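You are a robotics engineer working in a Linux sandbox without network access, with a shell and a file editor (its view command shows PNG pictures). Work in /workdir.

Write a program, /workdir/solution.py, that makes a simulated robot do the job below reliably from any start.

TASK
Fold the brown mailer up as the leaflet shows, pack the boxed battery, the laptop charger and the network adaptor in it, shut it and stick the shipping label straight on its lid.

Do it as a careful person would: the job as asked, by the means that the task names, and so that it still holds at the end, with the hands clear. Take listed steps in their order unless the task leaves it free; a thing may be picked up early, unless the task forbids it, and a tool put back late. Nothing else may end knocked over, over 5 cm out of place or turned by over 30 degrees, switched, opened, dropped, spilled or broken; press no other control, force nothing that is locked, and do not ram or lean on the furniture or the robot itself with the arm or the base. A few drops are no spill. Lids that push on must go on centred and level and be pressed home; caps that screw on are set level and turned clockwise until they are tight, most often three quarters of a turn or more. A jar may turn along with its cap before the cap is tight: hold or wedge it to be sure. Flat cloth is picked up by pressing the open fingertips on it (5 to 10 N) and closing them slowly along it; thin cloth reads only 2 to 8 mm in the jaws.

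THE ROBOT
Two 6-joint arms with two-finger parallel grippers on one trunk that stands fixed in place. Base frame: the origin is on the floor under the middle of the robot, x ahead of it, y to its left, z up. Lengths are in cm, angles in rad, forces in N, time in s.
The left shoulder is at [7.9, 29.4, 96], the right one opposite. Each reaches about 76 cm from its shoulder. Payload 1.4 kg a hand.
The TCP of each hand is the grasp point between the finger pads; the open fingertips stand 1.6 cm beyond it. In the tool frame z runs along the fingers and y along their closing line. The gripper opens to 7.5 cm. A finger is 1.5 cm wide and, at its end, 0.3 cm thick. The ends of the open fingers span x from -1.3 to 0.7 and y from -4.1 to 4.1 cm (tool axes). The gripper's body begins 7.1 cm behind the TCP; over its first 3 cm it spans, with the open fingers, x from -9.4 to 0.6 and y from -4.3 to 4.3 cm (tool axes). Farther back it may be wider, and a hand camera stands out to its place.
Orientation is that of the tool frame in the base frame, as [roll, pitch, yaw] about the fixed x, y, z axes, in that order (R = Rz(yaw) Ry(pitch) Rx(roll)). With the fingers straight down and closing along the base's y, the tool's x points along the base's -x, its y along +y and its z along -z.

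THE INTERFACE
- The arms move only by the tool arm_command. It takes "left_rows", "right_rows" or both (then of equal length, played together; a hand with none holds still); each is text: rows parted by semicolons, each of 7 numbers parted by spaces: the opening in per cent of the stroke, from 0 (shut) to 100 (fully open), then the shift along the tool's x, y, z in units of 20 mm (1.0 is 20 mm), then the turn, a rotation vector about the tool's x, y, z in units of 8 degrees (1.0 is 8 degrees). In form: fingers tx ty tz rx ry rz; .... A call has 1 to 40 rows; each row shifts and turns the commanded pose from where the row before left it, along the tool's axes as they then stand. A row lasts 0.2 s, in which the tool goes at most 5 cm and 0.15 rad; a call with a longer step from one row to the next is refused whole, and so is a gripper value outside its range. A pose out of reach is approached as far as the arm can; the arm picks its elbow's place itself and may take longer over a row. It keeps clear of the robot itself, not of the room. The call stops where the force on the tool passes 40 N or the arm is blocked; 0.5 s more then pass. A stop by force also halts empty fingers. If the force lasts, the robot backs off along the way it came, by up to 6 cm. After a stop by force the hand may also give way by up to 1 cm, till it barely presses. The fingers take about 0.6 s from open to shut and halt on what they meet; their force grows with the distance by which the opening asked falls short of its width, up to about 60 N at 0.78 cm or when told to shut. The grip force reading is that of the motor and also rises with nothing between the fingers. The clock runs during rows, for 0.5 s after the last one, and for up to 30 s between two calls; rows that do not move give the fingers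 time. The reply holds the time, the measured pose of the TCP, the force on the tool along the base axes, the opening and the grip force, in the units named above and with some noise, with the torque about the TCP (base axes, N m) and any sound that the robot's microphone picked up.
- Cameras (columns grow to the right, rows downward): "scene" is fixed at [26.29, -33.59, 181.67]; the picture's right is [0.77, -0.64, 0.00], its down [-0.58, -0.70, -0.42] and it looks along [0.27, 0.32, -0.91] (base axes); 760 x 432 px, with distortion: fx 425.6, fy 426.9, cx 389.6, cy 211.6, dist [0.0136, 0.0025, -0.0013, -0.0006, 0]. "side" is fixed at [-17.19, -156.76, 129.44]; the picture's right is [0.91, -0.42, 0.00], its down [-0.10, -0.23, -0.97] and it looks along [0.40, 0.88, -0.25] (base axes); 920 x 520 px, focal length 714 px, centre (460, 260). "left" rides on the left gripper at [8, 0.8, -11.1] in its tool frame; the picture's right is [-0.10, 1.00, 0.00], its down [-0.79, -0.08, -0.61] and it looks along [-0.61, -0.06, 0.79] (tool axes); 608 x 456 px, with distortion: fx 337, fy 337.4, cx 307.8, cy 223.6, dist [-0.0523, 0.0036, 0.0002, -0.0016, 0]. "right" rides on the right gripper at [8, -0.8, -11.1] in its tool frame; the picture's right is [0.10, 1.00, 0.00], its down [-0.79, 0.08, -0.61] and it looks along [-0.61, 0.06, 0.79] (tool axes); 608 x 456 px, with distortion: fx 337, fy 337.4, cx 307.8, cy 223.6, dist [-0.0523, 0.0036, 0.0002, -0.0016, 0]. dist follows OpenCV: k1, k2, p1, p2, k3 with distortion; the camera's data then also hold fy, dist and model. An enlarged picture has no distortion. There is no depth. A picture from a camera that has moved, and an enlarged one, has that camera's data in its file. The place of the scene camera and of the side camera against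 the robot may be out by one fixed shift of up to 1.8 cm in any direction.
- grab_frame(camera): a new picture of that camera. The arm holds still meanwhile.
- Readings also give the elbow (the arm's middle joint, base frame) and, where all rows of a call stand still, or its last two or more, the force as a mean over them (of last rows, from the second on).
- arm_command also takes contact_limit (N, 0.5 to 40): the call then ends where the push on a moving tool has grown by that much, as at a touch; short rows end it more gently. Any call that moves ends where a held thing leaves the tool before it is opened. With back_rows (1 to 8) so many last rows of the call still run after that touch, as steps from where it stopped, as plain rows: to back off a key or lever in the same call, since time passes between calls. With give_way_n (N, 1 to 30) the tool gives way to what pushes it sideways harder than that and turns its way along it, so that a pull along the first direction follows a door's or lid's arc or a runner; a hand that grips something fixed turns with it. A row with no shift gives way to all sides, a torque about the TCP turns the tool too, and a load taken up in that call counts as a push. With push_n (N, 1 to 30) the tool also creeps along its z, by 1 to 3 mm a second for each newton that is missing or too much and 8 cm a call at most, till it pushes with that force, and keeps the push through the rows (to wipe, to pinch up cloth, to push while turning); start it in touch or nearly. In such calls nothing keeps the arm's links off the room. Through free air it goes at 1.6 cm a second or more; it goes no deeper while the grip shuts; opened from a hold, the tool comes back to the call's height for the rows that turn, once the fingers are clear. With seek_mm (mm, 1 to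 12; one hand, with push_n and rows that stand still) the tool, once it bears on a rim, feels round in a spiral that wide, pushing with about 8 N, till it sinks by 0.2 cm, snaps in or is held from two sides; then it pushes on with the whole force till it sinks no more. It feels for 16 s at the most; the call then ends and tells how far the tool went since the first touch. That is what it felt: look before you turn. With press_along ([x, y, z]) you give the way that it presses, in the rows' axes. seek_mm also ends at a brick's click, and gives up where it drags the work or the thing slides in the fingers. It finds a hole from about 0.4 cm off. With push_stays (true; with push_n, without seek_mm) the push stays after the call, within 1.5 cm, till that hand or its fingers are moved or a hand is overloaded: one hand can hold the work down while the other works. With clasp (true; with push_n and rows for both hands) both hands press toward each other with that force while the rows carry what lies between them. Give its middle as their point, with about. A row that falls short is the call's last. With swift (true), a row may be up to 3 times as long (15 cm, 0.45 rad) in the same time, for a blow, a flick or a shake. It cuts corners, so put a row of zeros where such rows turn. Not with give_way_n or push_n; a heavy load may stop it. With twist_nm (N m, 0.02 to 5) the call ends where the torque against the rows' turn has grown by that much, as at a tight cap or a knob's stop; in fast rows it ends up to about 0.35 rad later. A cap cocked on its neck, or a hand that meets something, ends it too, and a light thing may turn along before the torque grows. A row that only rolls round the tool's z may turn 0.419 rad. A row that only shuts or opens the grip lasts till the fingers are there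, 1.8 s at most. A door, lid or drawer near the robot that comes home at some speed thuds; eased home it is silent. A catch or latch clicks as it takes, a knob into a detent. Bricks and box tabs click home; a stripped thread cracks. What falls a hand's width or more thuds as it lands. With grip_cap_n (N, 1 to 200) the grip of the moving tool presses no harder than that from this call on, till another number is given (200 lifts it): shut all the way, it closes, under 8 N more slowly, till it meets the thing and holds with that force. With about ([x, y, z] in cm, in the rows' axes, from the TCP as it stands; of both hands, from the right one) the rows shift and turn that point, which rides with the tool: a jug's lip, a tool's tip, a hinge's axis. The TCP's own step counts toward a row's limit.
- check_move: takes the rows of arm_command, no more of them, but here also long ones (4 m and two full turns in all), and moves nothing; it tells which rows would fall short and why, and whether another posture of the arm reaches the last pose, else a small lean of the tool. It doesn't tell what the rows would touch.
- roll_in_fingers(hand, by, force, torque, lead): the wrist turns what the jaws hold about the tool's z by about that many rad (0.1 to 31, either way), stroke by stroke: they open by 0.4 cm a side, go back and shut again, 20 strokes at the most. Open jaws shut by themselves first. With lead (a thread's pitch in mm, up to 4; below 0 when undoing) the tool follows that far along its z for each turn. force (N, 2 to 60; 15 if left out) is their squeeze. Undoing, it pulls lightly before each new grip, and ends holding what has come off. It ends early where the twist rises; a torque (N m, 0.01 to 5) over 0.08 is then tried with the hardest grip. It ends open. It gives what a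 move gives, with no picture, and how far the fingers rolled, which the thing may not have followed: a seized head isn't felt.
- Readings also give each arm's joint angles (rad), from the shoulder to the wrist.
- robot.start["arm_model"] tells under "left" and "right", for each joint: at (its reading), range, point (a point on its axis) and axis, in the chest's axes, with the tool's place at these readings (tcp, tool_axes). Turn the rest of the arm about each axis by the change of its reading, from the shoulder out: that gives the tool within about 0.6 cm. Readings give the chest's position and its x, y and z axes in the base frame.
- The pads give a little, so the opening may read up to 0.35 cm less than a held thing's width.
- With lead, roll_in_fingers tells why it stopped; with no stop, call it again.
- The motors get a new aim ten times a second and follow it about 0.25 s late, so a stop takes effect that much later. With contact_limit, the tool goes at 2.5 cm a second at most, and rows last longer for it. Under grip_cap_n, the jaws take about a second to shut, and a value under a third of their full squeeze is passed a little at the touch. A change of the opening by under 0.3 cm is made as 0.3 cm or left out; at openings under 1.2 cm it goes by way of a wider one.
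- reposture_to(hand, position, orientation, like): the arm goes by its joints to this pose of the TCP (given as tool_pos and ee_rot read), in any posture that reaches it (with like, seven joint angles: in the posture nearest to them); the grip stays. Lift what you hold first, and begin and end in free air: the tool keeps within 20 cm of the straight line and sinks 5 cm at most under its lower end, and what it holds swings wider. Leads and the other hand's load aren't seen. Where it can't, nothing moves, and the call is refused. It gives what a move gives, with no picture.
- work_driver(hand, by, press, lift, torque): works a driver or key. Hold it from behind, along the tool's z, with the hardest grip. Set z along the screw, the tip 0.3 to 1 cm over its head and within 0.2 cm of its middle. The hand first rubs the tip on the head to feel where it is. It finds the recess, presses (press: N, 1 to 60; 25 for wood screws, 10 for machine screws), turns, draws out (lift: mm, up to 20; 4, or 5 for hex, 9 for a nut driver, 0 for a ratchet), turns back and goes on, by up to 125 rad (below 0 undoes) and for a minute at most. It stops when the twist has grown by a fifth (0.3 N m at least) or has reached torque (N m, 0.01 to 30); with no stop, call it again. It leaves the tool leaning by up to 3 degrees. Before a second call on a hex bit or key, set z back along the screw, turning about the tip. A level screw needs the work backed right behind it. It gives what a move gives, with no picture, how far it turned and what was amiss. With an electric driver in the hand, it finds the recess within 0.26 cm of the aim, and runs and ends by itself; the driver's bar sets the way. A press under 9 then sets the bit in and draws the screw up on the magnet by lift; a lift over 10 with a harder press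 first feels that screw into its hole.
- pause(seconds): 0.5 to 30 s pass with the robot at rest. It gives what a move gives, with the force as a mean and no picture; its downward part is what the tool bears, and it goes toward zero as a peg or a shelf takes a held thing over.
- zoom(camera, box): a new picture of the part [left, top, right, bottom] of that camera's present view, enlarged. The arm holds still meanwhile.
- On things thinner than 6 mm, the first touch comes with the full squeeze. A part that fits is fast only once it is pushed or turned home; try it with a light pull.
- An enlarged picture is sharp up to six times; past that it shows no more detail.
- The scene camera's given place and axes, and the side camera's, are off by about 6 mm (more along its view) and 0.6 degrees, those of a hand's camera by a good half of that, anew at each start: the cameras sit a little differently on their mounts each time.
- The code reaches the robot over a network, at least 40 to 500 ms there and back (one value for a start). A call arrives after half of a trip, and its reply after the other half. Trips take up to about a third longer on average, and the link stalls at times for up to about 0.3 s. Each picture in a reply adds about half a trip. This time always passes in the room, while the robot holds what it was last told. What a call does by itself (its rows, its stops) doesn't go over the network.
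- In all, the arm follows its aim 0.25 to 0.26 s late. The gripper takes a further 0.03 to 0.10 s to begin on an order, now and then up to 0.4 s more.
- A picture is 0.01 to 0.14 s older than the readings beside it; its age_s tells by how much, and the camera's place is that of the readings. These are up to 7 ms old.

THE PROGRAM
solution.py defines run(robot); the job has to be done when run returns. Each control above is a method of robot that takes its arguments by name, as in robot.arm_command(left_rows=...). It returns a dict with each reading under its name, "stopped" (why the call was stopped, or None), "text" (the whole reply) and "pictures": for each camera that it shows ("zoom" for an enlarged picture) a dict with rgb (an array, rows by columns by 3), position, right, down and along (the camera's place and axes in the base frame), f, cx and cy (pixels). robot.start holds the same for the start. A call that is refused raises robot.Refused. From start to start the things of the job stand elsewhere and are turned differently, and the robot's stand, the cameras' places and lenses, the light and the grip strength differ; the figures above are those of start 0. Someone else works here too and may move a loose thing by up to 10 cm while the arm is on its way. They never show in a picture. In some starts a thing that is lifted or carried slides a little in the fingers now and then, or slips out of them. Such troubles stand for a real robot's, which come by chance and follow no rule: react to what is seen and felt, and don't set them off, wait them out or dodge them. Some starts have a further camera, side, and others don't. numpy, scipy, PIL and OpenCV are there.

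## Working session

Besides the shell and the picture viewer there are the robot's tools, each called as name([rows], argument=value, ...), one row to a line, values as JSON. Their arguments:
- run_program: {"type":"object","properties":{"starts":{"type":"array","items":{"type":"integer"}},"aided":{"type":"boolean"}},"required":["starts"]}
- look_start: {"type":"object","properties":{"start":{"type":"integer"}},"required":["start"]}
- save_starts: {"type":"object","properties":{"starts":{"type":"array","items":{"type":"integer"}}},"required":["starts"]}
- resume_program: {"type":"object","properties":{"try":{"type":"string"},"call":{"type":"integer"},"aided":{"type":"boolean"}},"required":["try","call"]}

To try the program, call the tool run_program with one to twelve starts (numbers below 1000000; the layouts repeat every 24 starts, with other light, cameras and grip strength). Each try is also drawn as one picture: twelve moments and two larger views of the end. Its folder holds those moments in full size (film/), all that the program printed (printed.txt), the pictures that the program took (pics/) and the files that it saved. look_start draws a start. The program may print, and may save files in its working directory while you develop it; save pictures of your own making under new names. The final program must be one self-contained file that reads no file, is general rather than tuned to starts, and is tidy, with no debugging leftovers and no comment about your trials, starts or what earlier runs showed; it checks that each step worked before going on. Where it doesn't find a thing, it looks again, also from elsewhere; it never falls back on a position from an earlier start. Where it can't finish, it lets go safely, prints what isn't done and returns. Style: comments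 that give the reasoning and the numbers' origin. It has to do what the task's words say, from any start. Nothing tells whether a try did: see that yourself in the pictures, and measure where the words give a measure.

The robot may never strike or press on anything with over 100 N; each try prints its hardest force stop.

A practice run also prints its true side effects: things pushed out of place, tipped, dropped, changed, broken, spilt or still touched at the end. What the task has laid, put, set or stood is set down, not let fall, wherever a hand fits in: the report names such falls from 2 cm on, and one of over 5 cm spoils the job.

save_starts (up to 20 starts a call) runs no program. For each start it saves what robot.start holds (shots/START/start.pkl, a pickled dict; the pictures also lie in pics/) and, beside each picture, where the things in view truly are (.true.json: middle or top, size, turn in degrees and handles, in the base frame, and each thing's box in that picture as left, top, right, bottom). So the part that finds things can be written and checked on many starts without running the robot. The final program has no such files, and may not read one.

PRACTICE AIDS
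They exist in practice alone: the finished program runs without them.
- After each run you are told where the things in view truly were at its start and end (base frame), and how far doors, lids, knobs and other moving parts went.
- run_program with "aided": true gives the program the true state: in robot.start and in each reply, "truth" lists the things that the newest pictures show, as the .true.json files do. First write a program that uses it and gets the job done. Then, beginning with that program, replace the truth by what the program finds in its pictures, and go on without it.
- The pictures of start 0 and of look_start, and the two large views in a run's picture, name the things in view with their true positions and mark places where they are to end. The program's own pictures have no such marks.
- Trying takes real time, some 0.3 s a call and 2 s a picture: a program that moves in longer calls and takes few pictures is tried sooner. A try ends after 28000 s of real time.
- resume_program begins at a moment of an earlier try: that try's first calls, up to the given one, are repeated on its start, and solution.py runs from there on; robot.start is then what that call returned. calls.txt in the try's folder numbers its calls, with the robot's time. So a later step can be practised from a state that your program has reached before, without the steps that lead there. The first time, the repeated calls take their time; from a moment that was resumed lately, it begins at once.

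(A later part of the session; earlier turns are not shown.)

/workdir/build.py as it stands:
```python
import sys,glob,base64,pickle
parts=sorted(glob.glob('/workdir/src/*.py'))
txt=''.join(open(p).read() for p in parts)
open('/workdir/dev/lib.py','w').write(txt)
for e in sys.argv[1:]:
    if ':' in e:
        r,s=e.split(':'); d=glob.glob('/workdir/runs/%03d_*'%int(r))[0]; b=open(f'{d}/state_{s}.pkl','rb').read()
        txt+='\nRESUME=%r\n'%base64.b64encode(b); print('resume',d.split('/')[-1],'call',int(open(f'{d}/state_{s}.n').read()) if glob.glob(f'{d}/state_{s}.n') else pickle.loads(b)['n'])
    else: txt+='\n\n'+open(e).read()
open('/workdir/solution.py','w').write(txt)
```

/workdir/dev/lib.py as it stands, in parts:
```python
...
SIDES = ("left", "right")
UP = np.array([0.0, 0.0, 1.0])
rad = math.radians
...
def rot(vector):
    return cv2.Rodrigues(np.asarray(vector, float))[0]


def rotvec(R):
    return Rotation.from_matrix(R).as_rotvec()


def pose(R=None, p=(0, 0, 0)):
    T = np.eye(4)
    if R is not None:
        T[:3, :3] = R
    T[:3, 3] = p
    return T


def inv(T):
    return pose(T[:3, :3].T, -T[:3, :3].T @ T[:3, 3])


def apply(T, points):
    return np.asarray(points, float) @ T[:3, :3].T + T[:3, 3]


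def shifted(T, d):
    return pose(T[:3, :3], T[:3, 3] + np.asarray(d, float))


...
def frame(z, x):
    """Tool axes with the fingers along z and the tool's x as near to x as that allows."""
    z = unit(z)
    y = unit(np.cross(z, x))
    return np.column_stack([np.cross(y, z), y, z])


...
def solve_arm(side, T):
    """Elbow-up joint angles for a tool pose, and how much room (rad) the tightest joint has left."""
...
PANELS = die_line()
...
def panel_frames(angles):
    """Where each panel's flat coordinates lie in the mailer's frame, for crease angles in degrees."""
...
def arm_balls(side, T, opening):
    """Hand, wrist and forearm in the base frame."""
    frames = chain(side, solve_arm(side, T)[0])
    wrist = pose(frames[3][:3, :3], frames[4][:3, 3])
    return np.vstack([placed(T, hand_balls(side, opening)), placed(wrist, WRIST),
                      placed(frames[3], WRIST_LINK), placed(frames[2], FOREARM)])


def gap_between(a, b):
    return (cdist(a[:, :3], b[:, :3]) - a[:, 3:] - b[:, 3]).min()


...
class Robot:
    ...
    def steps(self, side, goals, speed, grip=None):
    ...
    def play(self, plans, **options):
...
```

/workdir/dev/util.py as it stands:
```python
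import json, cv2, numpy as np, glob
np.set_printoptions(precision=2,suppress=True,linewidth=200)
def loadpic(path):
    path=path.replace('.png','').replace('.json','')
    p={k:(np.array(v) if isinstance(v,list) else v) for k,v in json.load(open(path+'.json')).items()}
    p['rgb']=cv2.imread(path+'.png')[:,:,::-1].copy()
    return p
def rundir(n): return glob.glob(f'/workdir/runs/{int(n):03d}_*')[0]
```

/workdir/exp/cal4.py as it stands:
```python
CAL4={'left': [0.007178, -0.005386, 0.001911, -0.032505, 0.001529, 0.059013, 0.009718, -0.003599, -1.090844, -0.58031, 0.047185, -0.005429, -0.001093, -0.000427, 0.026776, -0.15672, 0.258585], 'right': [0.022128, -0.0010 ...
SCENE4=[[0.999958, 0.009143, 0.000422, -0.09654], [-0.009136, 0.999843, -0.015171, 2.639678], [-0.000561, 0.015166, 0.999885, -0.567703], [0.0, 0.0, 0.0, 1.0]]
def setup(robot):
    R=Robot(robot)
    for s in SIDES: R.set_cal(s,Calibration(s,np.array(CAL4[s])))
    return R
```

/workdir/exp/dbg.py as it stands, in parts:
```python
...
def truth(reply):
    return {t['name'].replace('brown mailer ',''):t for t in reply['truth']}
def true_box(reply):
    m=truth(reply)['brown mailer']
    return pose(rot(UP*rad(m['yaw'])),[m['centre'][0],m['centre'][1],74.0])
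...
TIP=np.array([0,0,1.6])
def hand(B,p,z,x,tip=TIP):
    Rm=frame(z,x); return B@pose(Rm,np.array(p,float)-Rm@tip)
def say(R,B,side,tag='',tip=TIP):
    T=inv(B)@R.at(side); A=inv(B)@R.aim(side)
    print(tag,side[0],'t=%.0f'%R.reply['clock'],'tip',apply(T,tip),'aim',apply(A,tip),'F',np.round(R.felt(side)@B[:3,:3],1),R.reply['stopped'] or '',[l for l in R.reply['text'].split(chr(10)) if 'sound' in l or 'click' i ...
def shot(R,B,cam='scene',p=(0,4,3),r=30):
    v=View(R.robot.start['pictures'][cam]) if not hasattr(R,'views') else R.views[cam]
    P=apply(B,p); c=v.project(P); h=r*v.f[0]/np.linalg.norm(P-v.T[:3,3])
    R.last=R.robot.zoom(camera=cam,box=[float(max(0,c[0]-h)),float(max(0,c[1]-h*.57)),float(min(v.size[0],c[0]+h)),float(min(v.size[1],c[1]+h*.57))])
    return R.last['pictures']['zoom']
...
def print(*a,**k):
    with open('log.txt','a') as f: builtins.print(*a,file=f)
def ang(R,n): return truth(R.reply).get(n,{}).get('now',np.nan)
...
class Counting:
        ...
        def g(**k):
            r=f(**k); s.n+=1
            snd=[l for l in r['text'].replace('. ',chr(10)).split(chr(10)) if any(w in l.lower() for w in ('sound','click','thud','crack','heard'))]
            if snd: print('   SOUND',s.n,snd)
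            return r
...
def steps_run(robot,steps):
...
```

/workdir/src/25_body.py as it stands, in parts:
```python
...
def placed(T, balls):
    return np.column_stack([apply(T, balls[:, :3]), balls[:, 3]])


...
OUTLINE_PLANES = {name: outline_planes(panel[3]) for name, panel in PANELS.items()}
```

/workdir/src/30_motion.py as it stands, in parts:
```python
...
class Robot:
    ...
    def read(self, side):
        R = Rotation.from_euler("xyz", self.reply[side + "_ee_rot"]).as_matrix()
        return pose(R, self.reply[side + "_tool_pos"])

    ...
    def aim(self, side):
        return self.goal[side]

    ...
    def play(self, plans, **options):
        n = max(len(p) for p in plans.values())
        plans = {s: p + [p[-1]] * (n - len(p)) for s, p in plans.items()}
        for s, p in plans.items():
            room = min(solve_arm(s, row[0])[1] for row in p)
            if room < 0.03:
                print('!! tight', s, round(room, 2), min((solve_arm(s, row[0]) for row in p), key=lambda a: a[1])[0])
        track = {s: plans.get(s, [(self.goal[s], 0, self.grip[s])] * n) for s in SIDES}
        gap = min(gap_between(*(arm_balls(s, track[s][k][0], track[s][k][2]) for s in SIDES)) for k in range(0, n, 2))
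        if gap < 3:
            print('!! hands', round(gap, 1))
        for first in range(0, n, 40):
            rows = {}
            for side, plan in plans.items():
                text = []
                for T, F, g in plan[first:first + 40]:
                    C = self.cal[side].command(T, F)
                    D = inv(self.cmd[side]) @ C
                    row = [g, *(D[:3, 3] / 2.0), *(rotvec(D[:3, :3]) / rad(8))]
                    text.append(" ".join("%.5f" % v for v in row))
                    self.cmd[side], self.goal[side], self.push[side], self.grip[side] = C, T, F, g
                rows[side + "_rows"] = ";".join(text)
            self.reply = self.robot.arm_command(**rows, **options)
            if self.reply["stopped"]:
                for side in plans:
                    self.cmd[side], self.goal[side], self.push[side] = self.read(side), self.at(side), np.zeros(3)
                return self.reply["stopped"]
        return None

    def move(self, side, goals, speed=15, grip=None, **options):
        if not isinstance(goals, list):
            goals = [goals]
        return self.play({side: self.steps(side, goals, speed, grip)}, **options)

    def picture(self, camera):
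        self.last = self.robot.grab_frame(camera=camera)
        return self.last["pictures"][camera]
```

```bash
cd /workdir; cat $(dev/last)/log.txt
```

```text
== pull
 l t=10 tip [-17.13   5.24   0.15] aim [-17.    5.3   0.1] F [ 0.5 -1.8 -2.6]   | [38.4, 1.1, 74.2] -89.0 0 | 
 r t=10 tip [16.7   5.76  0.15] aim [17.   5.3  0.1] F [ 0.6 -2.8 -1.4]   | [38.4, 1.1, 74.2] -89.0 0 | 
 r t=12 tip [17.05  6.38  5.57] aim [17.   6.5  6. ] F [-0.2 -0.6  2. ]   | [38.3, 1.1, 74.2] -89.0 0 | 
== front
 r t=18 tip [7.78 3.54 0.14] aim [7.5 3.6 0.3] F [ -0.7   0.  -14.9]   | [38.3, 1.1, 74.1] -89.0 0 | 
 l t=21 tip [ -5.06 -12.64   4.24] aim [ -4.  -10.5  -2. ] F [  29.6   83.4 -120.3]   | [38.3, 1.1, 74.1] -89.0 0 | 
60 l t=25 tip [ -5.31 -10.51  10.8 ] aim [-4.   -8.23  4.77] F [ 23.3  63.5 -85.1]   | [38.3, 1.1, 74.1] -89.0 0 | 
back l t=28 tip [ -5.06 -13.02   5.81] aim [ -4.  -10.7  -0.5] F [  30.    82.1 -117.2]   | [38.3, 1.1, 74.1] -89.0 0 | 
90 l t=33 tip [-5.35 -7.68 11.94] aim [-4.  -5.4  5.8] F [ 20.7  58.1 -75.5]   | [38.3, 1.1, 74.1] -89.0 0 | 
back l t=37 tip [ -5.04 -13.     6.01] aim [ -4.  -10.7  -0.5] F [  30.6   83.2 -119. ]   | [38.3, 1.1, 74.1] -89.0 0 | 
120 l t=43 tip [-5.52 -4.67 11.27] aim [-4.   -2.43  5.27] F [ 17.9  53.3 -69.3]   | [38.3, 1.1, 74.1] -89.0 0 | 
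back l t=49 tip [ -5.04 -13.1    5.98] aim [ -4.  -10.7  -0.5] F [  30.8   83.5 -119.7]   | [38.3, 1.1, 74.1] -89.0 0 | 
135 l t=56 tip [-5.54 -3.52 10.4 ] aim [-4.   -1.15  4.45] F [ 17.4  53.  -69.2]   | [38.3, 1.1, 74.1] -89.0 0 | 
back l t=62 tip [ -5.11 -13.06   5.95] aim [ -4.  -10.7  -0.5] F [  30.6   83.3 -119.4]   | [38.3, 1.1, 74.1] -89.0 0 | 
150 l t=69 tip [-5.54 -2.54  9.24] aim [-4.   -0.13  3.33] F [ 17.   53.2 -69.7]   | [38.3, 1.1, 74.1] -89.0 0 | 
back l t=76 tip [ -5.11 -13.14   5.9 ] aim [ -4.  -10.7  -0.5] F [  30.5   83.4 -119.5]   | [38.3, 1.1, 74.1] -89.0 0 | 
165 l t=84 tip [-5.62 -1.72  7.98] aim [-4.    0.57  1.98] F [ 17.   54.1 -71.7]   | [38.3, 1.1, 74.1] -89.0 0 | 
back l t=91 tip [ -5.13 -13.05   5.95] aim [ -4.  -10.7  -0.5] F [  30.5   83.1 -119.5]   | [38.3, 1.1, 74.1] -89.0 0 | 
30s l t=123 tip [ -5.   -13.94   5.89] aim [ -4. -15.  10.] F [-13.9 -39.4  60.6]   | [38.3, 1.1, 74.1] -89.0 0 | 
```

```bash
cd /workdir; ls runs/019_start4/film; python3 - <<'E'
import cv2,glob
im=cv2.imread('runs/019_start4/film.png'); print(im.shape)
E
grep -n -i -m5 -E "short|clear|itself" -r runs/019_start4/calls.txt runs/019_start4/printed.txt
```

```text
00_0s.png
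01_6s.png
02_18s.png
03_25s.png
04_33s.png
05_49s.png
06_56s.png
07_69s.png
08_76s.png
09_84s.png
10_123s.png
11_123s.png
(1000, 1280, 3)
```

View /workdir/runs/019_start4/film.png

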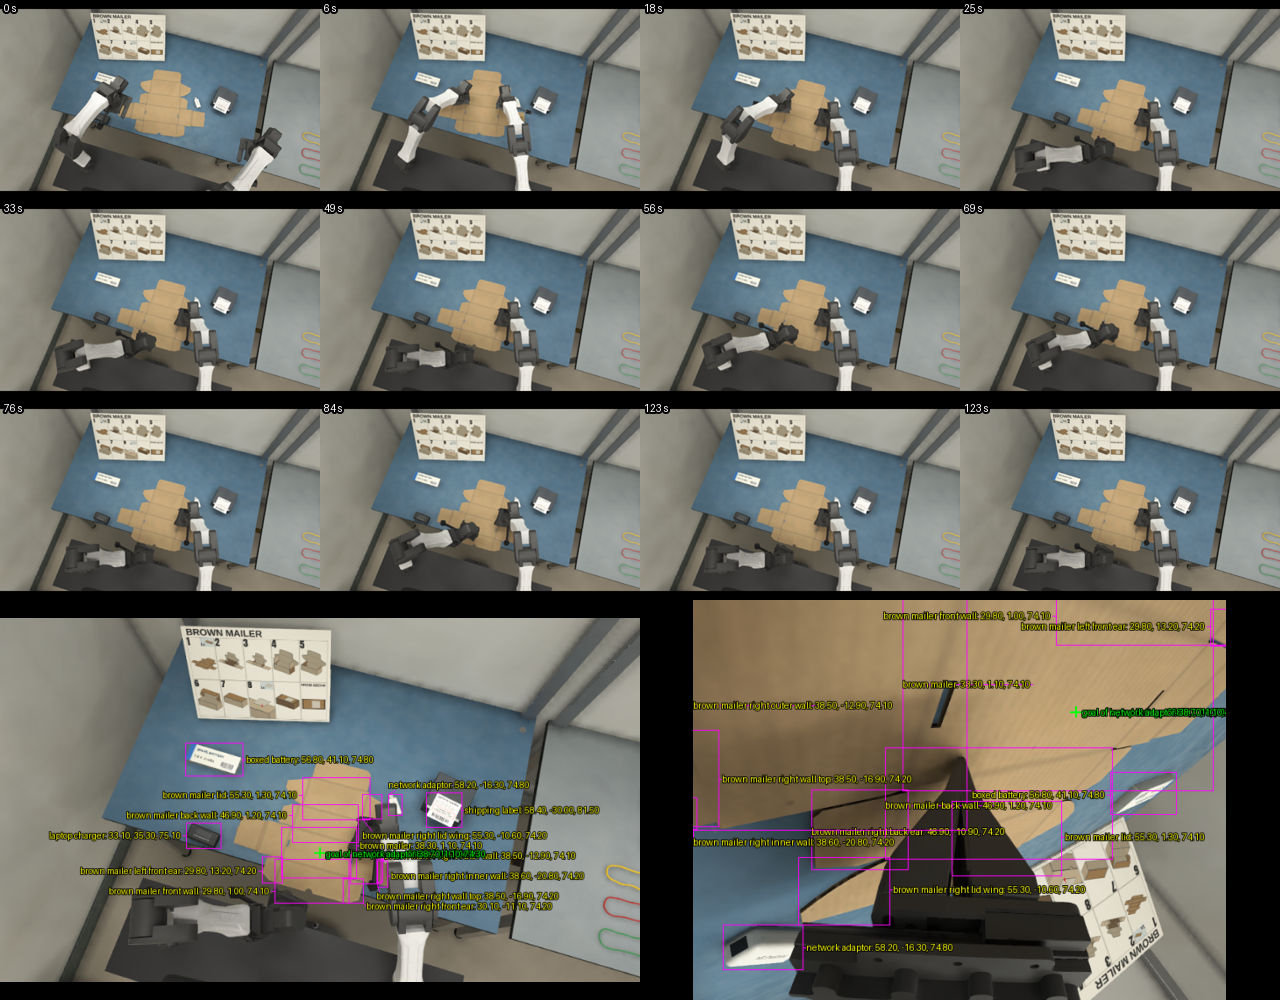

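```bash
cd /workdir; cp exp/e.py exp/fold.py; cat > exp/e.py <<'E'
def row(A,T,g):
    D=inv(A)@T; return " ".join("%.5f"%v for v in [g,*(D[:3,3]/2),*(rotvec(D[:3,:3])/rad(8))])
def run(robot):
    R=Robot(robot); rng=np.random.default_rng(0); out=[]
    B=pose(rot(UP*rad(-90)),[38,0,74])
    R.play({s:R.steps(s,[hand(B,[k*28,0,14],[0,0,-1],[0,-1,0])],15,0) for s,k in (('left',-1),('right',1))})
    def sample(side,lo,hi,tilt=1.0):
        while True:
            z=[*rng.uniform(-tilt,tilt,2),-1]; a=rng.uniform(-2,2)
            T=hand(B,rng.uniform(lo,hi),z,[np.sin(a),-np.cos(a),0])
            if solve_arm(side,T)[1]>.1: return T
    for i in range(350):
        T=sample('left',[-30,-26,-2],[5,-8,12])
        r=robot.check_move(left_rows=row(R.cmd['left'],T,0)); out.append(('trunk',R.cmd['left'],T,r['text']))
        if i<4: print({k:v for k,v in r.items()})
    n=0
    while n<350:
        T=sample('left',[-15,-6,1],[5,8,12]); U=sample('right',[-5,-6,1],[15,8,12]); g=rng.choice([0,100],2)
        gap=gap_between(arm_balls('left',T,g[0]),arm_balls('right',U,g[1]))
        if not -1.5<gap<6: continue
        r=robot.check_move(left_rows=row(R.cmd['left'],T,g[0]),right_rows=row(R.cmd['right'],U,g[1])); out.append(('hands',T,U,g,gap,r['text'])); n+=1
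        if n<4: print(gap,r['text'])
    pickle.dump(out,open('probe.pkl','wb'))
E
python3 build.py exp/dbg.py exp/cal4.py exp/e.py
```

```text
(no output)
```

run_program(starts=[4])

```text
start 4: the program ran to its end; ended at 97 s after 701 calls; force stops 0; side effects: none; picture: runs/020_start4/film.png
truly, at the start (base frame, cm): brown mailer middle [45.3, 2.2, 74.1], turned -81.0 degrees; boxed battery middle [56.8, 41.1, 74.8], turned -91.0 degrees; brown mailer inside top [45.7, 2.2, 74.3], turned -81.0 degrees; laptop charger middle [33.1, 35.3, 75.1], turned 85.0 degrees; network adaptor middle [58.2, -16.3, 74.8], turned 33.0 degrees; shipping label middle [58.4, -30.0, 81.5], turned -102.0 degrees; brown mailer left front ear middle [35.1, 12.9, 74.1], turned to -0.0 degrees (shut 90.0, open 0.0); brown mailer left inner wall middle [42.0, 23.8, 74.1], turned to 0.0 degrees (shut 90.0, open 0.0); brown mailer left wall top middle [42.6, 19.9, 74.1], turned to 0.0 degrees (shut 90.0, open 0.0); brown mailer left outer wall middle [43.2, 16.0, 74.1], turned to -0.0 degrees (shut 90.0, open 0.0); brown mailer left back ear middle [51.7, 15.4, 74.1], turned to 0.0 degrees (shut 90.0, open 0.0); brown mailer front wall middle [36.8, 0.9, 74.1], turned to -0.0 degrees (shut 90.0, open 0.0); brown mailer left lid wing middle [60.1, 16.4, 74.1], turned to 0.0 degrees (shut 90.0, open 0.0); brown mailer back wall middle [53.7, 3.4, 74.1], turned to -0.0 degrees (shut 90.0, open 0.0); brown mailer right inner wall middle [48.5, -19.5, 74.1], turned to 0.0 degrees (shut 90.0, open 0.0); brown mailer right front ear middle [38.8, -11.1, 74.1], turned to -0.0 degrees (shut 90.0, open 0.0)
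truly, at the end (base frame, cm): brown mailer middle [45.3, 2.2, 74.1], turned -81.0 degrees; boxed battery middle [56.8, 41.1, 74.8], turned -91.0 degrees; brown mailer inside top [45.7, 2.2, 74.3], turned -81.0 degrees; laptop charger middle [33.1, 35.3, 75.1], turned 85.0 degrees; network adaptor middle [58.2, -16.3, 74.8], turned 33.0 degrees; shipping label middle [58.4, -30.0, 81.5], turned -102.0 degrees; brown mailer left inner wall middle [42.0, 23.8, 74.1], turned to 0.0 degrees (shut 90.0, open 0.0); brown mailer left wall top middle [42.6, 19.9, 74.1], turned to 0.0 degrees (shut 90.0, open 0.0); brown mailer left outer wall middle [43.2, 16.0, 74.1], turned to -0.0 degrees (shut 90.0, open 0.0); brown mailer right inner wall middle [48.5, -19.5, 74.1], turned to 0.0 degrees (shut 90.0, open 0.0); brown mailer left front ear middle [35.1, 12.9, 74.1], turned to -0.0 degrees (shut 90.0, open 0.0); brown mailer right wall top middle [48.0, -15.6, 74.1], turned to 0.0 degrees (shut 90.0, open 0.0); brown mailer right front ear middle [38.8, -11.1, 74.1], turned to -0.0 degrees (shut 90.0, open 0.0); brown mailer left back ear middle [51.7, 15.4, 74.1], turned to 0.0 degrees (shut 90.0, open 0.0); brown mailer right outer wall middle [47.4, -11.7, 74.1], turned to -0.0 degrees (shut 90.0, open 0.0); label feeder middle [62.8, -31.0, 77.7], turned -102.0 degrees
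truly, parts that move: brown mailer left front ear turns from 90 (shut) to 0 (open) degrees: -0 at the start, -0 to -0 on the way, -0 at the end; brown mailer left inner wall turns from 90 (shut) to 0 (open) degrees: 0 at the start, 0 to 0 on the way, 0 at the end; brown mailer left wall top turns from 90 (shut) to 0 (open) degrees: 0 at the start, 0 to 0 on the way, 0 at the end; brown mailer left outer wall turns from 90 (shut) to 0 (open) degrees: -0 at the start, -0 to -0 on the way, -0 at the end; brown mailer left back ear turns from 90 (shut) to 0 (open) degrees: 0 at the start, 0 to 0 on the way, 0 at the end; brown mailer front wall turns from 90 (shut) to 0 (open) degrees: -0 at the start, -0 to -0 on the way, -0 at the end; brown mailer left lid wing turns from 90 (shut) to 0 (open) degrees: 0 at the start, 0 to 0 on the way, 0 at the end; brown mailer back wall turns from 90 (shut) to 0 (open) degrees: -0 at the start, -0 to -0 on the way, -0 at the end
```

```bash
cd /workdir; cat $(dev/last)/log.txt | cut -c1-600; python3 - <<'E'
import pickle,re,collections,glob
o=pickle.load(open(glob.glob('runs/020_*')[0]+'/probe.pkl','rb'))
for kind in ('trunk','hands'):
    c=collections.Counter(re.sub(r'-?[\d.]+','#',x[-1])[:260] for x in o if x[0]==kind)
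    for k,v in c.most_common(8): print(kind,v,k)
E
```

```text
{'stopped': None, 'text': 'every row is in reach', 'every row is in reach': '', 'pictures': {}}
{'stopped': None, 'text': "left hand would fall short: row 1 (row 1: the arm would meet the robot's body; short by 9.7 cm and 0.122 rad; no clear posture reaches the last pose from here; it does with the tool turned by [-0.087, 0.489, -0.14] rad about the base axes)", 'left hand would fall short': "row 1 (row 1: the arm would meet the robot's body; short by 9.7 cm and 0.122 rad; no clear posture reaches the last pose from here; it does with the tool turned by [-0.087, 0.489, -0.14] rad about the base axes)", 'pictures': {}}
{'stopped': None, 'text': 'every row is in reach', 'every row is in reach': '', 'pictures': {}}
{'stopped': None, 'text': 'every row is in reach', 'every row is in reach': '', 'pictures': {}}
2.3606736358679696 every row is in reach
-1.3989217503763323 every row is in reach
4.761036480423763 every row is in reach
trunk 186 every row is in reach
trunk 96 left hand would fall short: row # (row #: the arm would meet the robot's body; short by # cm and # rad; no clear posture reaches the last pose from here)
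trunk 68 left hand would fall short: row # (row #: the arm would meet the robot's body; short by # cm and # rad; no clear posture reaches the last pose from here; it does with the tool turned by [#, #, #] rad about the base axes)
hands 301 every row is in reach
hands 27 left hand would fall short: row # (row #: the arm would meet the other arm; short by # cm and # rad; another posture of the arm reaches the last pose)
right hand would fall short: row # (row #: the arm would meet the other arm; short by # cm and # rad; another
hands 13 left hand would fall short: row # (row #: the arm would meet the other arm; short by # cm and # rad; another posture of the arm reaches the last pose)
hands 7 right hand would fall short: row # (row #: the arm would meet the other arm; short by # cm and # rad; another posture of the arm reaches the last pose)
hands 1 left hand would fall short: row # (row #: the arm would meet the other arm; short by # cm and # rad; another posture of the arm reaches the last pose)
right hand would fall short: row # (row #: the arm would meet the other arm; short by # cm and # rad; no clea
hands 1 left hand would fall short: row # (row #: the arm would meet the robot's body; short by # cm and # rad; no clear posture reaches the last pose from here; it does with the tool turned by [#, #, #] rad about the base axes)
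```

```bash
cd /workdir; cat > dev/probe.py <<'E'
import sys; sys.path.insert(0,'/workdir/dev')
from util import *; from lib import *
import pickle
o=pickle.load(open(rundir(20)+'/probe.pkl','rb'))
h=[(x[4],'other arm' in x[-1]) for x in o if x[0]=='hands']
for a in np.arange(-1.5,6,.5): print(a,[int(b) for g,b in h if a<=g<a+.5].count(1),len([1 for g,b in h if a<=g<a+.5]),end=' | ')
print()
t=[(arm_balls('left',x[2],0),'short' in x[-1]) for x in o if x[0]=='trunk']
y=np.array([b for _,b in t])
res=[]
for X in np.arange(11,17,.5):
  for z0 in (70,76,78,80,82,84):
    for z1 in np.arange(86,96,1.):
        g=np.array([(np.hypot(np.maximum(b[:,0]-X,0),np.maximum(np.maximum(b[:,2]-z1,z0-b[:,2]),0))-b[:,3]).min() for b,_ in t])
        res.append((((g<0)!=y).sum(),X,z0,z1,g[y].max().round(1),g[~y].min().round(1)))
print(sorted(res)[:6])
E
python3 dev/probe.py
```

```text
-1.5 20 31 | -1.0 12 25 | -0.5 6 26 | 0.0 2 27 | 0.5 1 30 | 1.0 3 26 | 1.5 0 22 | 2.0 2 17 | 2.5 0 25 | 3.0 1 18 | 3.5 1 24 | 4.0 0 12 | 4.5 0 22 | 5.0 0 23 | 5.5 0 22 | 
[(np.int64(9), np.float64(16.0), 78, np.float64(86.0), np.float64(2.3), np.float64(-1.0)), (np.int64(10), np.float64(16.0), 76, np.float64(86.0), np.float64(2.3), np.float64(-1.0)), (np.int64(12), np.float64(16.0), 70, np.float64(86.0), np.float64(2.3), np.float64(-1.0)), (np.int64(12), np.float64(16.0), 80, np.float64(86.0), np.float64(2.3), np.float64(-1.0)), (np.int64(13), np.float64(16.5), 76, np.float64(86.0), np.float64(2.0), np.float64(-1.0)), (np.int64(13), np.float64(16.5), 78, np.float64(86.0), np.float64(2.0), np.float64(-1.0))]
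```

```bash
cd /workdir; cat >> dev/probe.py <<'E'
res=[]
for X in np.arange(14,19,.5):
  for z0 in (74,76,78,80):
    for z1 in np.arange(82,89,.5):
        g=np.array([(np.hypot(np.maximum(b[:,0]-X,0),np.maximum(np.maximum(b[:,2]-z1,z0-b[:,2]),0))-b[:,3]).min() for b,_ in t])
        res.append((int(((g<0)!=y).sum()),float(X),z0,float(z1),float(g[y].max().round(1)),float(g[~y].min().round(1))))
print(sorted(res)[:6]); _,X,z0,z1,_,_=sorted(res)[0]
for b,f in t:
    g=(np.hypot(np.maximum(b[:,0]-X,0),np.maximum(np.maximum(b[:,2]-z1,z0-b[:,2]),0))-b[:,3])
    if (g.min()<0)!=f: print(f,g.min().round(1),b[g.argmin()],len(b)-g.argmin())
B=pose(rot(UP*rad(-90)),[38.3,1,74]); Rm=frame([.4,.7,-1],[-1,0,0])
for p in ([-4,-14,-2],[-4,-10.5,-2],[-4,-15,4]):
    b=arm_balls('left',B@pose(Rm,np.array(p)-Rm@TIP),0); g=(np.hypot(np.maximum(b[:,0]-X,0),np.maximum(np.maximum(b[:,2]-z1,z0-b[:,2]),0))-b[:,3]); print(g.min(),b[g.argmin()])
E
python3 dev/probe.py | tail -n +3
```

```text
[(9, 16.0, 78, 86.0, 2.3, -1.0), (10, 16.0, 76, 86.0, 2.3, -1.0), (11, 16.0, 74, 86.0, 2.3, -1.0), (12, 16.0, 78, 85.5, 2.7, -0.5), (12, 16.0, 80, 86.0, 2.3, -1.0), (13, 16.0, 76, 85.5, 2.7, -0.5)]
True 2.1 [17.05 20.22 89.24  1.35] 51
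True 0.9 [10.6  23.16 88.89  2.  ] 18
False -0.2 [17.83  3.13 85.91  2.  ] 18
False -0.6 [12.23 -1.22 87.44  2.  ] 18
True 2.3 [17.79 27.76 88.4   0.67] 127
False -1.0 [ 8.27 13.29 87.    2.  ] 18
True 0.1 [15.95  6.3  87.44  1.35] 51
False -0.1 [16.01 -7.28 86.61  0.67] 68
True 1.1 [16.94 20.58 87.04  0.31] 90
-3.2 [15.83  5.21 84.1   3.2 ]
-1.698823689662783 [17.08  6.5  87.31  3.4 ]
-1.35 [15.64  7.29 83.54  1.35]
```

```bash
cd /workdir; cat >> src/25_body.py <<'E'


def gap_to_trunk(balls):
    """The slab that carries the arms and the arms' feet, as large as check_move takes them."""
    x, y, z, r = balls.T
    slab = np.hypot(np.maximum(x - 16, 0), np.maximum(np.maximum(z - 86, 78 - z), 0))
    foot = np.hypot(np.maximum(np.hypot(x - 6, abs(y) - 30) - 13, 0), np.maximum(np.maximum(z - 94, 80 - z), 0))
    return (np.minimum(slab, foot) - r).min()
E
python3 build.py; cat > dev/plan.py <<'E'
import sys; sys.path.insert(0,'/workdir/dev')
from util import *; from lib import *
def STD(cx=40,cy=0,yaw=-90): return pose(rot(UP*rad(yaw)),[cx,cy,74])
def ori(tx,ty,az):
    """fingers lean so as to point tx deg toward +X and ty deg toward +Y; camera azimuth az (0=front, 90=+X)"""
    return rot([rad(ty),-rad(tx),0])@frame([0,0,-1],[np.sin(rad(az)),-np.cos(rad(az)),0])
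def H(B,p,Rm,tip=TIP): return B@pose(Rm,np.array(p,float)-Rm@tip)
def margins(side,B,T,op,angles=None,other=None,tip=TIP,skip=(),zone=2.0):
    q,room=solve_arm(side,T)
    if room<0: return dict(room=room*20)
    b=arm_balls(side,T,op); m=dict(room=room*20,trunk=gap_to_trunk(b))
    far=np.linalg.norm(b[:,:3]-apply(T,tip),axis=1)>zone
    bb=placed(inv(B),b[far]); d=np.linalg.norm(b[far,:3]-apply(T,tip),axis=1)
    w=np.minimum(d/8,1)
    m['table']=((bb[:,2]-bb[:,3])/w).min()
    if angles is not None:
        fr=panel_frames(angles)
        for n in PANELS:
            if n in skip: continue
            P=apply(inv(fr[n]),bb[:,:3]); N,o=OUTLINE_PLANES[n]
            g=(np.hypot(np.maximum((P[:,:2]@N.T-o).max(1),0),np.maximum(abs(P[:,2])-.15,0))-bb[:,3])/w
            m[n]=g.min()
    if other is not None: m['other']=gap_between(b,other)-1
    return m
def search(side,path,op,Bs=(STD(38),STD(43)),tx=range(-60,61,15),ty=range(-30,76,15),az=range(-180,180,30),other=None,tip=TIP,skip=(),top=5,cap=3.,ok=None,zone=2.0):
    """path: list of (point, angles); other: fn(B)->balls"""
    res=[]
    oth=[other(B) if other else None for B in Bs]
    for a in tx:
      for b in ty:
        for c in az:
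            Rm=ori(a,b,c)
            if ok and not ok(Rm): continue
            best=(99,''); tot=0
            for B,o in zip(Bs,oth):
                for i in [0,len(path)-1]+list(range(1,len(path)-1)):
                    p,an=path[i][:2]
                    m=margins(side,B,H(B,p,Rm,tip),op,an,o,tip,skip,zone); k=min(m,key=m.get); tot+=sum(min(v,cap+2)-cap-2 for v in m.values())/len(path)
                    if m[k]<best[0]: best=(m[k],f'{k}@{i}/{B[0,3]:.0f}')
                    if best[0]<-1: break
                if best[0]<-1: break
            if best[0]>=-1: res.append((min(best[0],cap)+tot*.01,best,(a,b,c)))
    res.sort(reverse=True)
    for r in res[:top]: print('  ',r[2],'%.1f'%r[1][0],r[1][1])
    return res
def on_panel(name,angles,xy,off=-.45):
    return apply(panel_frames(angles)[name],[xy[0],xy[1],off])
E
cat > dev/p1.py <<'E'
from plan import *
op=40; tip=np.array([0,op*.0375,1.6])
for az,sg in ((-90,1),(90,-1)):
  for X in (-2.5,-6):
    for tx in (0,15,30):
        Rm=rot([0,-rad(tx),0])@ori(0,12,az); t=tip*[1,-np.sign(Rm[1,1]),1]
        print(az,X,tx,[{k:round(float(v),1) for k,v in margins('left',B,H(B,[X,-12.1,0],Rm,t),op,None,None,t).items()} for B in (STD(38),STD(43))])
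Rm=ori(0,12,-90); t=tip*[1,-np.sign(Rm[1,1]),1]
for p in ([-1,3.5,.3],[2,3.5,.3]):
    print(p); search('right',[(p,{})],0,other=lambda B:np.vstack([arm_balls('left',H(B,q,Rm,t),op) for q in ([-2.5,-12.1,0],[-2.5,-10,4.5])]),top=3)
E
cd dev; time python3 p1.py
```

```text
-90 -2.5 0 [{'room': 21.7, 'trunk': 5.1, 'table': 1.6}, {'room': 20.9, 'trunk': 10.1, 'table': 1.6}]
-90 -2.5 15 [{'room': 16.4, 'trunk': 5.1, 'table': 1.2}, {'room': 19.2, 'trunk': 10.1, 'table': 1.2}]
-90 -2.5 30 [{'room': 11.6, 'trunk': 5.1, 'table': 0.7}, {'room': 14.6, 'trunk': 10.1, 'table': 0.7}]
-90 -6 0 [{'room': 19.0, 'trunk': 5.1, 'table': 1.6}, {'room': 21.7, 'trunk': 10.1, 'table': 1.6}]
-90 -6 15 [{'room': 13.9, 'trunk': 5.1, 'table': 1.2}, {'room': 16.8, 'trunk': 10.1, 'table': 1.2}]
-90 -6 30 [{'room': 9.4, 'trunk': 5.1, 'table': 0.7}, {'room': 12.6, 'trunk': 9.7, 'table': 0.7}]
90 -2.5 0 [{'room': -8.4}, {'room': -6.0}]
90 -2.5 15 [{'room': -7.1}, {'room': -4.8}]
90 -2.5 30 [{'room': -6.5}, {'room': -4.3}]
90 -6 0 [{'room': -6.8}, {'room': -4.3}]
90 -6 15 [{'room': -5.1}, {'room': -2.9}]
90 -6 30 [{'room': -4.1}, {'room': -2.1}]
[-1, 3.5, 0.3]
   (-45, 0, 30) 3.1 other@0/43
   (-30, 0, 30) 2.5 other@0/43
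   (-45, -15, 30) 2.7 back@0/38
[2, 3.5, 0.3]
   (-30, 0, 30) 3.8 other@0/43
   (-30, -15, 90) 3.5 other@0/43
   (-30, -15, 120) 3.4 other@0/43
real	0m2.203s
user	0m1.903s
sys	0m0.276s
```

```bash
cd /workdir; cat >> exp/dbg.py <<'E'
def ori(tx,ty,az): return rot([rad(ty),-rad(tx),0])@frame([0,0,-1],[np.sin(rad(az)),-np.cos(rad(az)),0])
def H(B,p,Rm,tip=TIP): return B@pose(Rm,np.array(p,float)-Rm@tip)
def box(R):
    t=truth(R.reply)
    if 'brown mailer' in t: R.mem['B']=true_box(R.reply)
    B=R.mem['B']; return B,(lambda *f: B[:3,:3]@np.array(f,float))
SG={'left':-1,'right':1}
def both(R,fn,speed=15,grip=None):
    return R.play({s:R.steps(s,fn(s,SG[s]),speed,grip) for s in SIDES})
def hold(R,side,p,Rm,force=20,grip=0,above=6):
    B,V=box(R); p=np.array(p,float)
    R.move(side,H(B,p+[0,0,above],Rm),grip=grip)
    R.move(side,[H(B,p+[0,0,1.5],Rm)],speed=10)
    R.move(side,[H(B,p,Rm),(H(B,p,Rm),V(0,0,-force))],speed=4); say(R,B,side,'hold')
def unhold(R,side,up=8):
    R.move(side,[R.aim(side),shifted(R.aim(side),[0,0,up])],speed=10)
E
python3 - <<'E'
s=open('/workdir/src/30_motion.py').read()
s=s.replace('''            if self.reply["stopped"]:''','''            if "short" in self.reply["text"]:
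                print('!! short', [l for l in self.reply["text"].split(chr(10)) if 'short' in l])
            if self.reply["stopped"]:''')
s=s.replace("        if gap < 3:","""        for s, p in plans.items():
            g = min(gap_to_trunk(arm_balls(s, row[0], row[2])) for row in p)
            if g < 1:
                print('!! trunk', s, round(g, 1))
        if gap < 2:""")
open('/workdir/src/30_motion.py','w').write(s)
E
cat > exp/e.py <<'E'
def front(R):
    B,V=box(R)
    hold(R,'right',[1.5,3.5,.3],ori(-35,25,30),22)
    op=40; Rm=ori(0,12,-90); tip=np.array([0,-op*.0375*np.sign(Rm[1,1]),1.6]); X=-2.5
    P=lambda y,z: H(B,[X,y,z],Rm,tip)
    E=lambda a,r=7.22,o=0: P(-4.9-r*np.cos(rad(a))-o*np.sin(rad(a)),r*np.sin(rad(a))-o*np.cos(rad(a)))
    for push in (6,9):
        R.move('left',P(-13,3),grip=op)
        R.move('left',[P(-13,.1),(P(-13,.1),V(0,0,-2))],speed=3); say(R,B,'left','',tip)
        R.move('left',[(E(0),V(0,push+1,-2))],speed=2); say(R,B,'left','',tip)
        for a in (3,8,15,25,35):
            c,s=np.cos(rad(a)),np.sin(rad(a))
            R.move('left',[(E(a),V(0,(push+1)*c+2.5*s,2.5*c+1-push*s))],speed=2); say(R,B,'left',a,tip)
        if ang(R,'front wall')>20: break
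        R.move('left',P(-13,6))
    else: return False
    def Q(a): return E(a,np.interp(a,[35,70],[7.0,6]),.15)
    for A in (60,90,120,135,150,165):
        R.move('left',[Q(a) for a in range(35,A+1,5)]+[Q(A)]*2,speed=8); say(R,B,'left',A,tip)
        R.move('left',[Q(a) for a in range(A,34,-5)]+([Q(20)] if A>60 else []),speed=15); say(R,B,'left','back',tip)
    R.move('left',[P(-13,4),P(-13,12)])
    R.reply=R.robot.pause(seconds=30); say(R,B,'left','30s')
    shot(R,B,'scene',(0,0,3),25); R.picture('left')
def run(robot): steps_run(robot,[front])
E
python3 build.py exp/dbg.py exp/cal4.py exp/e.py
```

```text
(no output)
```

run_program(starts=[4], aided=true)

```text
start 4: the program ran to its end; ended at 32 s after 21 calls; force stops 0; side effects: sp box is still touched; picture: runs/021_start4/film.png
truly, at the start (base frame, cm): brown mailer middle [45.3, 2.2, 74.1], turned -81.0 degrees; boxed battery middle [56.8, 41.1, 74.8], turned -91.0 degrees; brown mailer inside top [45.7, 2.2, 74.3], turned -81.0 degrees; laptop charger middle [33.1, 35.3, 75.1], turned 85.0 degrees; network adaptor middle [58.2, -16.3, 74.8], turned 33.0 degrees; shipping label middle [58.4, -30.0, 81.5], turned -102.0 degrees; brown mailer left front ear middle [35.1, 12.9, 74.1], turned to -0.0 degrees (shut 90.0, open 0.0); brown mailer left inner wall middle [42.0, 23.8, 74.1], turned to 0.0 degrees (shut 90.0, open 0.0); brown mailer left wall top middle [42.6, 19.9, 74.1], turned to 0.0 degrees (shut 90.0, open 0.0); brown mailer left outer wall middle [43.2, 16.0, 74.1], turned to -0.0 degrees (shut 90.0, open 0.0); brown mailer left back ear middle [51.7, 15.4, 74.1], turned to 0.0 degrees (shut 90.0, open 0.0); brown mailer front wall middle [36.8, 0.9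, 74.1], turned to -0.0 degrees (shut 90.0, open 0.0); brown mailer left lid wing middle [60.1, 16.4, 74.1], turned to 0.0 degrees (shut 90.0, open 0.0); brown mailer back wall middle [53.7, 3.4, 74.1], turned to -0.0 degrees (shut 90.0, open 0.0); brown mailer right inner wall middle [48.5, -19.5, 74.1], turned to 0.0 degrees (shut 90.0, open 0.0); brown mailer right front ear middle [38.8, -11.1, 74.1], turned to -0.0 degrees (shut 90.0, open 0.0)
truly, at the end (base frame, cm): brown mailer middle [45.3, 2.2, 74.1], turned -81.0 degrees; boxed battery middle [56.8, 41.1, 74.8], turned -91.0 degrees; brown mailer inside top [45.7, 2.2, 74.3], turned -81.0 degrees; laptop charger middle [33.1, 35.3, 75.1], turned 85.0 degrees; network adaptor middle [58.2, -16.3, 74.8], turned 33.0 degrees; shipping label middle [58.4, -30.0, 81.5], turned -102.0 degrees; brown mailer back wall middle [53.7, 3.4, 74.1], turned to 0.0 degrees (shut 90.0, open 0.0); brown mailer right back ear middle [55.4, -8.6, 74.1], turned to 0.0 degrees (shut 90.0, open 0.0); brown mailer front wall middle [36.8, 0.9, 74.2], turned to -0.0 degrees (shut 90.0, open 0.0); brown mailer right outer wall middle [47.4, -11.7, 74.1], turned to 0.0 degrees (shut 90.0, open 0.0); brown mailer left front ear middle [35.1, 12.9, 74.2], turned to -0.0 degrees (shut 90.0, open 0.0); brown mailer lid middle [62.0, 4.7, 74.1], turned to -0.0 degrees (shut 90.0, open 0.0); brown mailer right front ear middle [38.8, -11.1, 74.1], turned to 0.0 degrees (shut 90.0, open 0.0); brown mailer left back ear middle [51.7, 15.4, 74.1], turned to 0.0 degrees (shut 90.0, open 0.0); brown mailer right wall top middle [48.0, -15.6, 74.2], turned to -0.0 degrees (shut 90.0, open 0.0); brown mailer right lid wing middle [63.7,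 -7.0, 74.1], turned to 0.0 degrees (shut 90.0, open 0.0)
truly, parts that move: brown mailer left front ear turns from 90 (shut) to 0 (open) degrees: -0 at the start, -0 to -0 on the way, -0 at the end; brown mailer left inner wall turns from 90 (shut) to 0 (open) degrees: 0 at the start, 0 to 0 on the way, 0 at the end; brown mailer left wall top turns from 90 (shut) to 0 (open) degrees: 0 at the start, 0 to 0 on the way, 0 at the end; brown mailer left outer wall turns from 90 (shut) to 0 (open) degrees: -0 at the start, -0 to -0 on the way, 0 at the end; brown mailer left back ear turns from 90 (shut) to 0 (open) degrees: 0 at the start, 0 to 0 on the way, 0 at the end; brown mailer front wall turns from 90 (shut) to 0 (open) degrees: -0 at the start, -0 to -0 on the way, -0 at the end; brown mailer left lid wing turns from 90 (shut) to 0 (open) degrees: 0 at the start, 0 to 0 on the way, 0 at the end; brown mailer back wall turns from 90 (shut) to 0 (open) degrees: -0 at the start, -0 to -0 on the way, 0 at the end
```

```bash
cd /workdir; cat $(dev/last)/log.txt
```

```text
== front
hold r t=8 tip [ 2.09  3.12 -0.15] aim [1.5 3.5 0.3] F [ -1.1   0.3 -22.3]   | [45.3, 2.2, 74.1] -81.0 0 | 
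!! hands -0.1
!! hands 0.1
!! short ['left hand out of reach, approached as far as the arm can: row 2 (row 2: the arm would meet the other arm; short by 0.5 cm and 0.0 rad)']
 l t=12 tip [ -2.36 -13.03   2.58] aim [ -2.5 -13.    0.1] F [  0.1   3.6 -14.4]   | [45.3, 2.2, 74.1] -81.0 0 | 
!! hands -0.0
!! short ['left hand out of reach, approached as far as the arm can: row 1 (row 1: the arm would meet the other arm; short by 1.7 cm and 0.052 rad)']
 l t=13 tip [ -2.36 -13.01   2.6 ] aim [ -2.5  -12.12   0.  ] F [ -0.1  11.6 -15.4]   | [45.3, 2.2, 74.1] -81.0 0 | 
!! hands -0.2
!! short ['left hand out of reach, approached as far as the arm can: row 1 (row 1: the arm would meet the other arm; short by 0.6 cm and 0.017 rad)']
3 l t=14 tip [ -2.36 -13.     2.61] aim [ -2.5  -12.11   0.38] F [-0.1 11.2 -8.4]   | [45.3, 2.2, 74.1] -81.0 0 | 
!! hands -0.4
8 l t=15 tip [ -2.44 -12.97   2.73] aim [ -2.5  -12.05   1.  ] F [-0.1 10.8 -6.6]   | [45.3, 2.2, 74.1] -81.0 0 | 
!! hands -0.9
15 l t=16 tip [ -2.64 -12.82   2.98] aim [ -2.5  -11.87   1.87] F [ 0.1 10.1 -4.4]   | [45.3, 2.2, 74.1] -81.0 0 | 
!! hands -1.4
25 l t=18 tip [ -3.08 -12.84   3.82] aim [ -2.5  -11.44   3.05] F [ 0.6 10.3 -4.5]   | [45.3, 2.2, 74.1] -81.0 0 | 
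!! hands -2.0
35 l t=19 tip [ -3.39 -13.08   4.1 ] aim [ -2.5  -10.81   4.14] F [ 0.8 10.2 -2.6]   | [45.3, 2.2, 74.1] -81.0 0 | 
!! hands -1.3
!! hands 0.0
!! hands 0.1
 l t=23 tip [ -3.93 -19.12   0.77] aim [ -2.5 -13.    0.1] F [-0.7  9.8 -9.5]   | [45.3, 2.2, 74.1] -81.0 0 | 
!! hands 0.2
!! short ['left hand out of reach, approached as far as the arm can: row 4 (row 4: the arm would meet the other arm; short by 0.9 cm and 0.035 rad)']
 l t=25 tip [ -2.67 -13.36   1.04] aim [ -2.5  -12.12   0.  ] F [-0.2 12.7 -8.1]   | [45.3, 2.2, 74.1] -81.0 0 | 
!! hands -0.2
!! short ['left hand out of reach, approached as far as the arm can: row 1 (row 1: the arm would meet the other arm; short by 0.7 cm and 0.017 rad)']
3 l t=25 tip [ -2.67 -13.36   1.04] aim [ -2.5  -12.11   0.38] F [-0.3 12.3 -1.1]   | [45.3, 2.2, 74.1] -81.0 0 | 
!! hands -0.4
8 l t=26 tip [ -2.84 -13.29   1.1 ] aim [ -2.5  -12.05   1.  ] F [-0.1 11.7  0.9]   | [45.3, 2.2, 74.1] -81.0 0 | 
!! hands -0.9
15 l t=28 tip [ -2.97 -13.12   1.4 ] aim [ -2.5  -11.87   1.87] F [ 0.1 11.1  2.3]   | [45.3, 2.2, 74.1] -81.0 0 | 
!! hands -1.4
25 l t=29 tip [ -3.16 -12.87   2.14] aim [ -2.5  -11.44   3.05] F [ 0.1 10.7  2.7]   | [45.3, 2.2, 74.1] -81.0 0 | 
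!! hands -2.0
35 l t=31 tip [ -3.19 -12.84   2.15] aim [ -2.5  -10.81   4.14] F [-0.1  9.5  5.7]   | [45.3, 2.2, 74.1] -81.0 0 | 
!! hands -1.5
```

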